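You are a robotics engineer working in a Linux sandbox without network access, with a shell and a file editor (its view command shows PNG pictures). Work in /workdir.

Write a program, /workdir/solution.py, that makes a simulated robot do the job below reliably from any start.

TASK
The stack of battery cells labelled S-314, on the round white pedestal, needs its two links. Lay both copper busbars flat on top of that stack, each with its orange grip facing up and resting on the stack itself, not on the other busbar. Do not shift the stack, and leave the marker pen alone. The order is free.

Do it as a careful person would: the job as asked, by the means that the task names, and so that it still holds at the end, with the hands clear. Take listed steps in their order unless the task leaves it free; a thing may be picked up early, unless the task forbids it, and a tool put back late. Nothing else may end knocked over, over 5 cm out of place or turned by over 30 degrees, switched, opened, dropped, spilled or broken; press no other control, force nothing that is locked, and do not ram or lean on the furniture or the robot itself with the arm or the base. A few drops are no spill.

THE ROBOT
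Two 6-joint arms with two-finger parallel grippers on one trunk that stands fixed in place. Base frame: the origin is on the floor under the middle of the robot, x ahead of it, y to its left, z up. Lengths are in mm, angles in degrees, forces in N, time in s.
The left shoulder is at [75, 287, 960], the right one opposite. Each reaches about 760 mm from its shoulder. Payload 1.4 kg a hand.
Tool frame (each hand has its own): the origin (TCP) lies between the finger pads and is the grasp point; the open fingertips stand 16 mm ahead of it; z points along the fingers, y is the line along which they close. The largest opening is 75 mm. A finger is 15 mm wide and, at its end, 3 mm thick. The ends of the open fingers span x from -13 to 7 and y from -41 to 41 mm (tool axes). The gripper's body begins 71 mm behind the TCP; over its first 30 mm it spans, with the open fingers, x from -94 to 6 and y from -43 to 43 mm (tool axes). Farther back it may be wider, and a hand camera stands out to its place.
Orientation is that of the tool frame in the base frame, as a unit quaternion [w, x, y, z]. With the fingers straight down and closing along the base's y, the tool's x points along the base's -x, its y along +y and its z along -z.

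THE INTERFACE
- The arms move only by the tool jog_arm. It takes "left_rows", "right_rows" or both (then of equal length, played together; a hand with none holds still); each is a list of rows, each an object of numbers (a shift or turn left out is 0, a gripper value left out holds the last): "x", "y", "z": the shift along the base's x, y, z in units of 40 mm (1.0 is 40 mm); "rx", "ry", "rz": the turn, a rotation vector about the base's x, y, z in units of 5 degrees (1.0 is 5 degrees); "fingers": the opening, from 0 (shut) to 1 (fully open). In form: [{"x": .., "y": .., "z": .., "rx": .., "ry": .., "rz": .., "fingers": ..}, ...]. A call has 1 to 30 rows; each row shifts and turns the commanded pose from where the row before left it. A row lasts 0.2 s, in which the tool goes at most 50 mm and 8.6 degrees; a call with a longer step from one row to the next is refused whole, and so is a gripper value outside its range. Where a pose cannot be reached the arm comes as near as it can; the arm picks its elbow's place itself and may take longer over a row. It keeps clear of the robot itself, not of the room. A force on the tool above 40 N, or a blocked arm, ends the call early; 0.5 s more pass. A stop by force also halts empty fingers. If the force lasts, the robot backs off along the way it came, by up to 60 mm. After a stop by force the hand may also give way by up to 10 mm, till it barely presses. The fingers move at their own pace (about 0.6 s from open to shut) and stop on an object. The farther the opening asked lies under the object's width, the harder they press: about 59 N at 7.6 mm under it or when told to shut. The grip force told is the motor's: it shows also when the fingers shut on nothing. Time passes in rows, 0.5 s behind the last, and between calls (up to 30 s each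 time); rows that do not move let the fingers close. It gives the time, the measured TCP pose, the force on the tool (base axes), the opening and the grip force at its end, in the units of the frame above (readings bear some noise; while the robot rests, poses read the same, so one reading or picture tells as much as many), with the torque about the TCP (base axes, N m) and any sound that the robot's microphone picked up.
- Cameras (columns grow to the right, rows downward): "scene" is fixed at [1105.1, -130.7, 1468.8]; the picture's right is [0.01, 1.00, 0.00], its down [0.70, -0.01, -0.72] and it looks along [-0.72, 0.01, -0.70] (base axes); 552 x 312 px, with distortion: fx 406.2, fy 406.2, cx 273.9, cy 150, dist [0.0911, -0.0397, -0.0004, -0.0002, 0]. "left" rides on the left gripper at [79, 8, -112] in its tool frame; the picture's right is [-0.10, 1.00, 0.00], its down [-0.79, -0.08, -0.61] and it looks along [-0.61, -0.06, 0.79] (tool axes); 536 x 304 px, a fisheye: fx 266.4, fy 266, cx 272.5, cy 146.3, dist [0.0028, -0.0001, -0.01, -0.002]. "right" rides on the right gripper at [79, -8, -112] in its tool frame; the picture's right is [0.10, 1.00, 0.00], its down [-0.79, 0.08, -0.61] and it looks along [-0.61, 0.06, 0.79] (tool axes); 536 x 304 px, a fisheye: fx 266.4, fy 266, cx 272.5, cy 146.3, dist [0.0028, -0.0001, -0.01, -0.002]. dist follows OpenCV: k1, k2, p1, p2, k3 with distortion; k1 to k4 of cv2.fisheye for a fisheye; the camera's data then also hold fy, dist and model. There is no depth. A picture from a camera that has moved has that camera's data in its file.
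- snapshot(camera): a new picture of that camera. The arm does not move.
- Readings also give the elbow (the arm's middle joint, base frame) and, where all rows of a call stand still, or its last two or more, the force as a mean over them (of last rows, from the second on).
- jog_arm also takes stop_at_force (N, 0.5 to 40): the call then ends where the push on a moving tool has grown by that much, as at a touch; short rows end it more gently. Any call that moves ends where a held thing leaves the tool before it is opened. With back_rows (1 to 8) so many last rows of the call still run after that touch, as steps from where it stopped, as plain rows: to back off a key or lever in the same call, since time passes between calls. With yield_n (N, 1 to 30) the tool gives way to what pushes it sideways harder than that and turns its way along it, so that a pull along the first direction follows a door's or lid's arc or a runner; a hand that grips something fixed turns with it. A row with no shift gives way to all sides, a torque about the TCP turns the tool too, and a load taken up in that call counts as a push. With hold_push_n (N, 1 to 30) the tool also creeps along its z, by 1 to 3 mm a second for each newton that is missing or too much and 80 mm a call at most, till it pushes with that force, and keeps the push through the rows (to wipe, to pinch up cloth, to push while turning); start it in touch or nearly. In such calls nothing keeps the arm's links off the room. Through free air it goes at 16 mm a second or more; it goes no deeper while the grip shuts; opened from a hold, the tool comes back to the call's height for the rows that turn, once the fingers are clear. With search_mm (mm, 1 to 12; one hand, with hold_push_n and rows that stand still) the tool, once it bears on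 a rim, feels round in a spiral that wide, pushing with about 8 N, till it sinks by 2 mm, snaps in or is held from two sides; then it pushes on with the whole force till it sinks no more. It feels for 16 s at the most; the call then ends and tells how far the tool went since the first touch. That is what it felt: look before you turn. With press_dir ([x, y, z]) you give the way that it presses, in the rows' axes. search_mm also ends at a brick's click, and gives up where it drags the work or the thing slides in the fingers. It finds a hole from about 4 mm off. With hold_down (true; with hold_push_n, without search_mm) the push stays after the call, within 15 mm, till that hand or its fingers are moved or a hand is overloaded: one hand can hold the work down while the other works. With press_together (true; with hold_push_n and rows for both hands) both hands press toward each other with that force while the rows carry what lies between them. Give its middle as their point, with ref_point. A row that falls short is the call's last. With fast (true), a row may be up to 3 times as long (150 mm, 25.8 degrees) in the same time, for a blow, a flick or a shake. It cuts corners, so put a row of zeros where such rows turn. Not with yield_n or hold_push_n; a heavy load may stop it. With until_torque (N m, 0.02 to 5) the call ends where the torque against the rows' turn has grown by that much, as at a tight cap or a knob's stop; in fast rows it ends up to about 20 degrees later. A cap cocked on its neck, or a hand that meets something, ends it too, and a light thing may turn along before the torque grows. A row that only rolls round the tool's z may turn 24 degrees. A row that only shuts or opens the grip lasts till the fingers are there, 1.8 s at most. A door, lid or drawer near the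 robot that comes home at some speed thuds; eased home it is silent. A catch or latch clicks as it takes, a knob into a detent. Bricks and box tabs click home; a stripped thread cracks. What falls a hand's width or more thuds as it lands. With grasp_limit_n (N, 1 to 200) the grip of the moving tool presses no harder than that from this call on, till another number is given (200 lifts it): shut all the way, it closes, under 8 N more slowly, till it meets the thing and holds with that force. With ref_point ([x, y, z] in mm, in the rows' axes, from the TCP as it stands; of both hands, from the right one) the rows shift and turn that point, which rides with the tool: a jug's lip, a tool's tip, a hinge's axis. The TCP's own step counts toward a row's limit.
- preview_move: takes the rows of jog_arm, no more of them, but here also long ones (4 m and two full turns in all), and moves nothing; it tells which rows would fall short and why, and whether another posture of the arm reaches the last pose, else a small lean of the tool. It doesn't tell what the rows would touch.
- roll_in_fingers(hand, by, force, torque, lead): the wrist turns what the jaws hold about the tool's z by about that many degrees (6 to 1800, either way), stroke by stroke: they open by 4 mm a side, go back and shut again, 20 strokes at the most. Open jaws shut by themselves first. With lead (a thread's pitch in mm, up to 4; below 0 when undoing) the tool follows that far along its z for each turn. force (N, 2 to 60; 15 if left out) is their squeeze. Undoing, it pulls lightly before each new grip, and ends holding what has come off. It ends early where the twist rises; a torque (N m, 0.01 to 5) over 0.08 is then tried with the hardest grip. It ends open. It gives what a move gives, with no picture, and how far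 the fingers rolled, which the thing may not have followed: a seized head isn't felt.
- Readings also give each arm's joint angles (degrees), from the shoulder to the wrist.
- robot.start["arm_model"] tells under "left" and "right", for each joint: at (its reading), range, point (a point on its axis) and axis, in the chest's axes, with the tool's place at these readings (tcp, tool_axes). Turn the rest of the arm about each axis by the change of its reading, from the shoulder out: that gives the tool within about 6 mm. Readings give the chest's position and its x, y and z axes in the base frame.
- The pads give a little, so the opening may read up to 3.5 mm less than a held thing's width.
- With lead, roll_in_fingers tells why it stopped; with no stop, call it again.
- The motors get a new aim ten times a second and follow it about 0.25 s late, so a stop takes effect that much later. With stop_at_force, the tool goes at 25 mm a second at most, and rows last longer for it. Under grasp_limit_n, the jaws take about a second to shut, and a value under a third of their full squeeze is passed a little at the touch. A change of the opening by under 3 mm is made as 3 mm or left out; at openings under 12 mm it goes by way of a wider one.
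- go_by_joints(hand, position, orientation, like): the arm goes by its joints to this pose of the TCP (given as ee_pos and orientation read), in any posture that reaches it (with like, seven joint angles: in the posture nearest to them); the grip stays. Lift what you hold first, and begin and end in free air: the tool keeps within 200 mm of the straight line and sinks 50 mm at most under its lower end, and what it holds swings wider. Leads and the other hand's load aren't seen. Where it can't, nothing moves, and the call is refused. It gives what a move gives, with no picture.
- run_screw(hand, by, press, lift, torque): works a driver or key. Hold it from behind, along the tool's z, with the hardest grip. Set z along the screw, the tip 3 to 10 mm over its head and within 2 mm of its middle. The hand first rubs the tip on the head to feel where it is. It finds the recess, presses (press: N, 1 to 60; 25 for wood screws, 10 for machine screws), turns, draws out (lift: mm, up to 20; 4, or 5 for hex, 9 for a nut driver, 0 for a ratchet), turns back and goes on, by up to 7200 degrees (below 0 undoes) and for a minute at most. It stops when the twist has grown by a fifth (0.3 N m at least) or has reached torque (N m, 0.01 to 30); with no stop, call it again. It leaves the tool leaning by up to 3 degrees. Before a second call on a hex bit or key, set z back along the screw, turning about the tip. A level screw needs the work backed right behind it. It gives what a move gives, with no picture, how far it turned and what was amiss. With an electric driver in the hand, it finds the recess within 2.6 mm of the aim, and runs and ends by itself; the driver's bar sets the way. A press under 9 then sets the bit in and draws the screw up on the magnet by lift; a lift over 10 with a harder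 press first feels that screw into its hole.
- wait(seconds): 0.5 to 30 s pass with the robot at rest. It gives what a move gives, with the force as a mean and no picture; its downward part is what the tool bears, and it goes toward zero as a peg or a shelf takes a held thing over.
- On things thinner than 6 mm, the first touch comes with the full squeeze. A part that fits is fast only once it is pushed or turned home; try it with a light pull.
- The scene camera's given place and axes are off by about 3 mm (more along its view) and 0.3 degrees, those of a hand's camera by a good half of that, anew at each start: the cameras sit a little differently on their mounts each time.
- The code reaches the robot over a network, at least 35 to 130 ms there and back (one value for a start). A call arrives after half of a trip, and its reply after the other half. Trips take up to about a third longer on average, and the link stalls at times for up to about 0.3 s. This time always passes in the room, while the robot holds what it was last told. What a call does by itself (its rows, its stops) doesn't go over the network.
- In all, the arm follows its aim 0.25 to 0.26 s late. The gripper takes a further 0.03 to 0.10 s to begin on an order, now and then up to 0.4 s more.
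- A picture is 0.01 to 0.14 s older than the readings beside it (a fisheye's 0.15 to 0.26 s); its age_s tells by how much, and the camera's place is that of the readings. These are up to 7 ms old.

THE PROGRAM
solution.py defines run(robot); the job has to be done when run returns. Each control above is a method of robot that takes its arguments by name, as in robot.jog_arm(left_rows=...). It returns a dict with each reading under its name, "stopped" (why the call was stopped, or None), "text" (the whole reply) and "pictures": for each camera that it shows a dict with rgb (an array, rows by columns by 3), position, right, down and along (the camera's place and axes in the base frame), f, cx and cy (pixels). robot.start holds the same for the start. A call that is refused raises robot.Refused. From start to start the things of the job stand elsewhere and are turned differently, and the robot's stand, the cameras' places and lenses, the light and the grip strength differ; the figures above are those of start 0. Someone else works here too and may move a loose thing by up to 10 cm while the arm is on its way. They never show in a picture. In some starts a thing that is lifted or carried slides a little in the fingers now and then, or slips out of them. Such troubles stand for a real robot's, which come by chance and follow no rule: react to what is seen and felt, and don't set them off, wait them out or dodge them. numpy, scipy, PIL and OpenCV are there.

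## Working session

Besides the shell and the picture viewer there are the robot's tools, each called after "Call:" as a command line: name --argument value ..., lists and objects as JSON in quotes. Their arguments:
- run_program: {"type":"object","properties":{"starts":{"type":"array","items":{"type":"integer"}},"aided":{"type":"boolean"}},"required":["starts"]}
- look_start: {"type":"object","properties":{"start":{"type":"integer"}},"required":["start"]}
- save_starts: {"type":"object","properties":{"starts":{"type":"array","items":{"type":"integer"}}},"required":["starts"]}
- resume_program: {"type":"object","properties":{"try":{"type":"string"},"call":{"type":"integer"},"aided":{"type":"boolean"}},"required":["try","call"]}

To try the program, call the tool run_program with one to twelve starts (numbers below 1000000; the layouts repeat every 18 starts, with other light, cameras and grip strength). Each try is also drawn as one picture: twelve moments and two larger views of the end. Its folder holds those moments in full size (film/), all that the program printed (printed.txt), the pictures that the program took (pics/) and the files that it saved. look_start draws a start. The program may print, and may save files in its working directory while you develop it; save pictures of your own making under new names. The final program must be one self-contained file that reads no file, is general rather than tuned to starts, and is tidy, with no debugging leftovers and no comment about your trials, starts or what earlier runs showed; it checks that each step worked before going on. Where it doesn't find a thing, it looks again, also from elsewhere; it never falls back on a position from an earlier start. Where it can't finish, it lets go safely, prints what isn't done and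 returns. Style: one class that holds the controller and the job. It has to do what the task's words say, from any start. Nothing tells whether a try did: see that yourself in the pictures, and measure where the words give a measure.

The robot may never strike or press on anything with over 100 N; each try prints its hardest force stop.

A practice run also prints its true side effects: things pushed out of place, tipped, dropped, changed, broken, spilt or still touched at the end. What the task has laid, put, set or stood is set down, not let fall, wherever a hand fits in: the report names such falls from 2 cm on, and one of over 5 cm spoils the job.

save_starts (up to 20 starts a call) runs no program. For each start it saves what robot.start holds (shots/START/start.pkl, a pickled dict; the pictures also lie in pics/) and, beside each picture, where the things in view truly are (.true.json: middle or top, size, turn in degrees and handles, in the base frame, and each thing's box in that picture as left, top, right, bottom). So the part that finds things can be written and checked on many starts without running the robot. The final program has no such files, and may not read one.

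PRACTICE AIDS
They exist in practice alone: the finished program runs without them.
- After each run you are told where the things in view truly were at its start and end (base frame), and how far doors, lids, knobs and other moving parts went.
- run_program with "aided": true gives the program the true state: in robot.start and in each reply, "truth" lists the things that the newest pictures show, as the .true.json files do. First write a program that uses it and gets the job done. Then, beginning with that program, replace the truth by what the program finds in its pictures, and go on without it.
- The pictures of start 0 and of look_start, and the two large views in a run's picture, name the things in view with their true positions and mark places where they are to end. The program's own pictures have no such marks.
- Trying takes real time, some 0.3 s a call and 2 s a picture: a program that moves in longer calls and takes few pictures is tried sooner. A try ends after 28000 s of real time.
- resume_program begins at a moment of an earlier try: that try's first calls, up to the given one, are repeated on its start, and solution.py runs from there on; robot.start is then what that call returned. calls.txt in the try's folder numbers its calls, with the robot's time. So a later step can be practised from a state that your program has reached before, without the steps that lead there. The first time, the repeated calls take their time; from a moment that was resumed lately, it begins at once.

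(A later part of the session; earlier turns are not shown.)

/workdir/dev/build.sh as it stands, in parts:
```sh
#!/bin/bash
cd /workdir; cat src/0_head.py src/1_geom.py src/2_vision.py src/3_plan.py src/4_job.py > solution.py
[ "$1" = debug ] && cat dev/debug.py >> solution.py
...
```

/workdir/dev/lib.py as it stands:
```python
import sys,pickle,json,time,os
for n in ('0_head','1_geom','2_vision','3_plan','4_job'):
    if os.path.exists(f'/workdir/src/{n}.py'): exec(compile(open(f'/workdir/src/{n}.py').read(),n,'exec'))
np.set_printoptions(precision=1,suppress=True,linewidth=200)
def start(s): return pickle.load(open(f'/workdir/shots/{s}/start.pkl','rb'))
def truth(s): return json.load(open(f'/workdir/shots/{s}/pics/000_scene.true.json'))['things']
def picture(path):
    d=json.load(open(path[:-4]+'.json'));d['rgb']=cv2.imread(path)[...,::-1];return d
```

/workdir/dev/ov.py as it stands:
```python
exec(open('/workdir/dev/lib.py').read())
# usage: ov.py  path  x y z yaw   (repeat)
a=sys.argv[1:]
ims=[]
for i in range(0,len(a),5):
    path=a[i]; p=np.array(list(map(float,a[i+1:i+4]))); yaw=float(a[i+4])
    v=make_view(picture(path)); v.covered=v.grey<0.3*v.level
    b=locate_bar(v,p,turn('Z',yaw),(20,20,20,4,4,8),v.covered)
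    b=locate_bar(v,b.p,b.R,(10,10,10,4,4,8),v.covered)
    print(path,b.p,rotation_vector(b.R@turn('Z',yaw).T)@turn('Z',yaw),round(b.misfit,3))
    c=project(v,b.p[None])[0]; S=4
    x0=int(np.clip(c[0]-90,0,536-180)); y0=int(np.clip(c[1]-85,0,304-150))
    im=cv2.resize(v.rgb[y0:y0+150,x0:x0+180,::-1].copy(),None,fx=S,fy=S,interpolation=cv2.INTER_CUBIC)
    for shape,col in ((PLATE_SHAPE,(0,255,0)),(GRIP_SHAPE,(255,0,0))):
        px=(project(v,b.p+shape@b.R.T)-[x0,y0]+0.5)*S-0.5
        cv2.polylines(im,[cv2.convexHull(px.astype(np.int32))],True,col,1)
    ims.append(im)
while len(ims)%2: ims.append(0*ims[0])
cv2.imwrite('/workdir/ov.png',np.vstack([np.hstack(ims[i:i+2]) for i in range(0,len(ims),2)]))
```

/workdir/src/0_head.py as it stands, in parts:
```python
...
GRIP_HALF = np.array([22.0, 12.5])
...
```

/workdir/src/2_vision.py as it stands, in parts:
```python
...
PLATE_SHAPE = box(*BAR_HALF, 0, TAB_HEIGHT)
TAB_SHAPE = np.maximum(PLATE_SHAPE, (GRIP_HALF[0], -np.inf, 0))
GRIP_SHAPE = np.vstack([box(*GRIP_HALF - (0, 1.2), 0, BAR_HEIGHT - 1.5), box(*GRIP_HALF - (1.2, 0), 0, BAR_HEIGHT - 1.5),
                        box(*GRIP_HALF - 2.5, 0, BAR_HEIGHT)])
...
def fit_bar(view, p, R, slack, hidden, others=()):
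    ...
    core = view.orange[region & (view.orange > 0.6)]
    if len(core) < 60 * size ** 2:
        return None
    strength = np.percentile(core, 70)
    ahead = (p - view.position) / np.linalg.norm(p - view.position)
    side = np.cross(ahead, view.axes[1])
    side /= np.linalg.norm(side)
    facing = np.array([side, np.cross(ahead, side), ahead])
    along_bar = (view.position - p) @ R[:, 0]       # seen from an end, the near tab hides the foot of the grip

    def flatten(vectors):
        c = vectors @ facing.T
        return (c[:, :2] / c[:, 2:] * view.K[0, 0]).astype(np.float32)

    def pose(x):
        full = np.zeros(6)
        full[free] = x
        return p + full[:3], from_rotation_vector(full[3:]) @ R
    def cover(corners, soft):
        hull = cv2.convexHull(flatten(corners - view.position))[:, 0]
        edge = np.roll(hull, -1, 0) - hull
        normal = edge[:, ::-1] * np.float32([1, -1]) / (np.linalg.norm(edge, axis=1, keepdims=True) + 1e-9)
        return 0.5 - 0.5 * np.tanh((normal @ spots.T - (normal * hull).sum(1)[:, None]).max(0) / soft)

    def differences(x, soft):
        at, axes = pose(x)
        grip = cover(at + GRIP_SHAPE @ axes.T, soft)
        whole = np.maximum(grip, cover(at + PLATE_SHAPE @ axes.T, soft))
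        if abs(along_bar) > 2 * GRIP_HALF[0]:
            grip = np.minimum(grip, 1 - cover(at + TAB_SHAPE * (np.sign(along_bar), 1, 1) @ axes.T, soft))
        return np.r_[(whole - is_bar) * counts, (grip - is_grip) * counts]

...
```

View /workdir/ov.png

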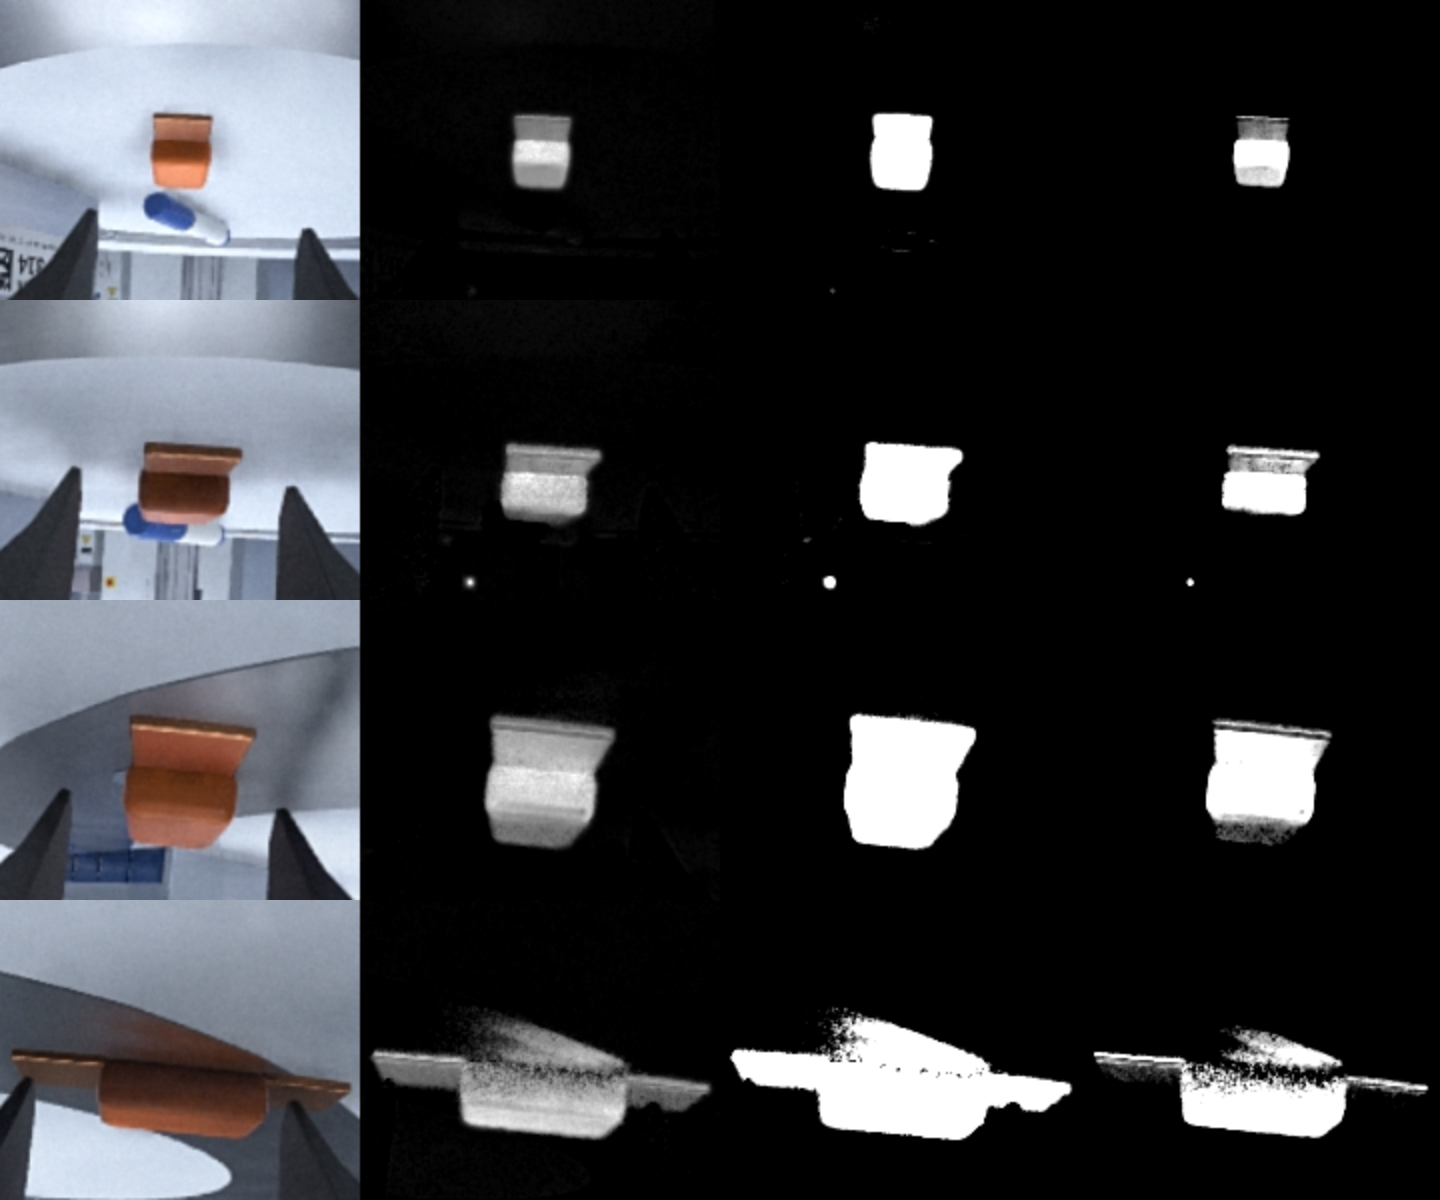

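```bash
cd /workdir && python3 - <<'EOF'
s=open('src/2_vision.py').read()
s=s.replace("""        if abs(along_bar) > 2 * GRIP_HALF[0]:
            grip = np.minimum(grip, 1 - cover(at + TAB_SHAPE * (np.sign(along_bar), 1, 1) @ axes.T, soft))
""","")
s=s.replace("""    along_bar = (view.position - p) @ R[:, 0]       # seen from an end, the near tab hides the foot of the grip
""","""    grip_shows = abs(ahead @ R[:, 0]) < 0.8         # seen from an end, the tab mirrors the grip's colour
""")
s=s.replace("""TAB_SHAPE = np.maximum(PLATE_SHAPE, (GRIP_HALF[0], -np.inf, 0))
""","")
s=s.replace("(grip - is_grip) * counts]","(grip - is_grip) * counts * grip_shows]")
open('src/2_vision.py','w').write(s)
EOF
ls runs/013_start4/pics | grep right.png | tr '\n' ' '
python3 dev/ov.py runs/013_start5/pics/084_right.png 687 54 756 22 runs/013_start5/pics/086_right.png 687 54 760 22 runs/013_start5/pics/091_right.png 687 56 763 22 runs/013_start5/pics/130_right.png 591 -58 760 -5  runs/013_start5/pics/132_right.png 591 -58 760 -5 runs/013_start5/pics/136_right.png 588 -54 762 -5
```

```text
000_right.png 008_right.png 010_right.png 015_right.png 018_right.png 027_right.png 029_right.png 034_right.png 037_right.png 040_right.png 065_right.png 067_right.png 072_right.png 074_right.png 080_right.png 082_right.png 087_right.png 095_right.png 097_right.png 103_right.png 106_right.png 113_right.png 115_right.png 119_right.png 123_right.png 125_right.png runs/013_start5/pics/084_right.png [682.6  52.2 758.5] [-1.8 -0.1  1.6] 0.016
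runs/013_start5/pics/086_right.png [685.9  53.5 761.9] [-1.1 -0.1  1.5] 0.013
runs/013_start5/pics/091_right.png [685.6  55.9 764.5] [-1.1  0.2  1.7] 0.012
runs/013_start5/pics/130_right.png [591.3 -58.2 761.2] [-2.4 -1.1  0.1] 0.015
runs/013_start5/pics/132_right.png [593.2 -57.5 762.3] [-4.  -1.6 -1.1] 0.009
runs/013_start5/pics/136_right.png [591.8 -54.3 764.2] [-2.9 -0.8  0.4] 0.012
```

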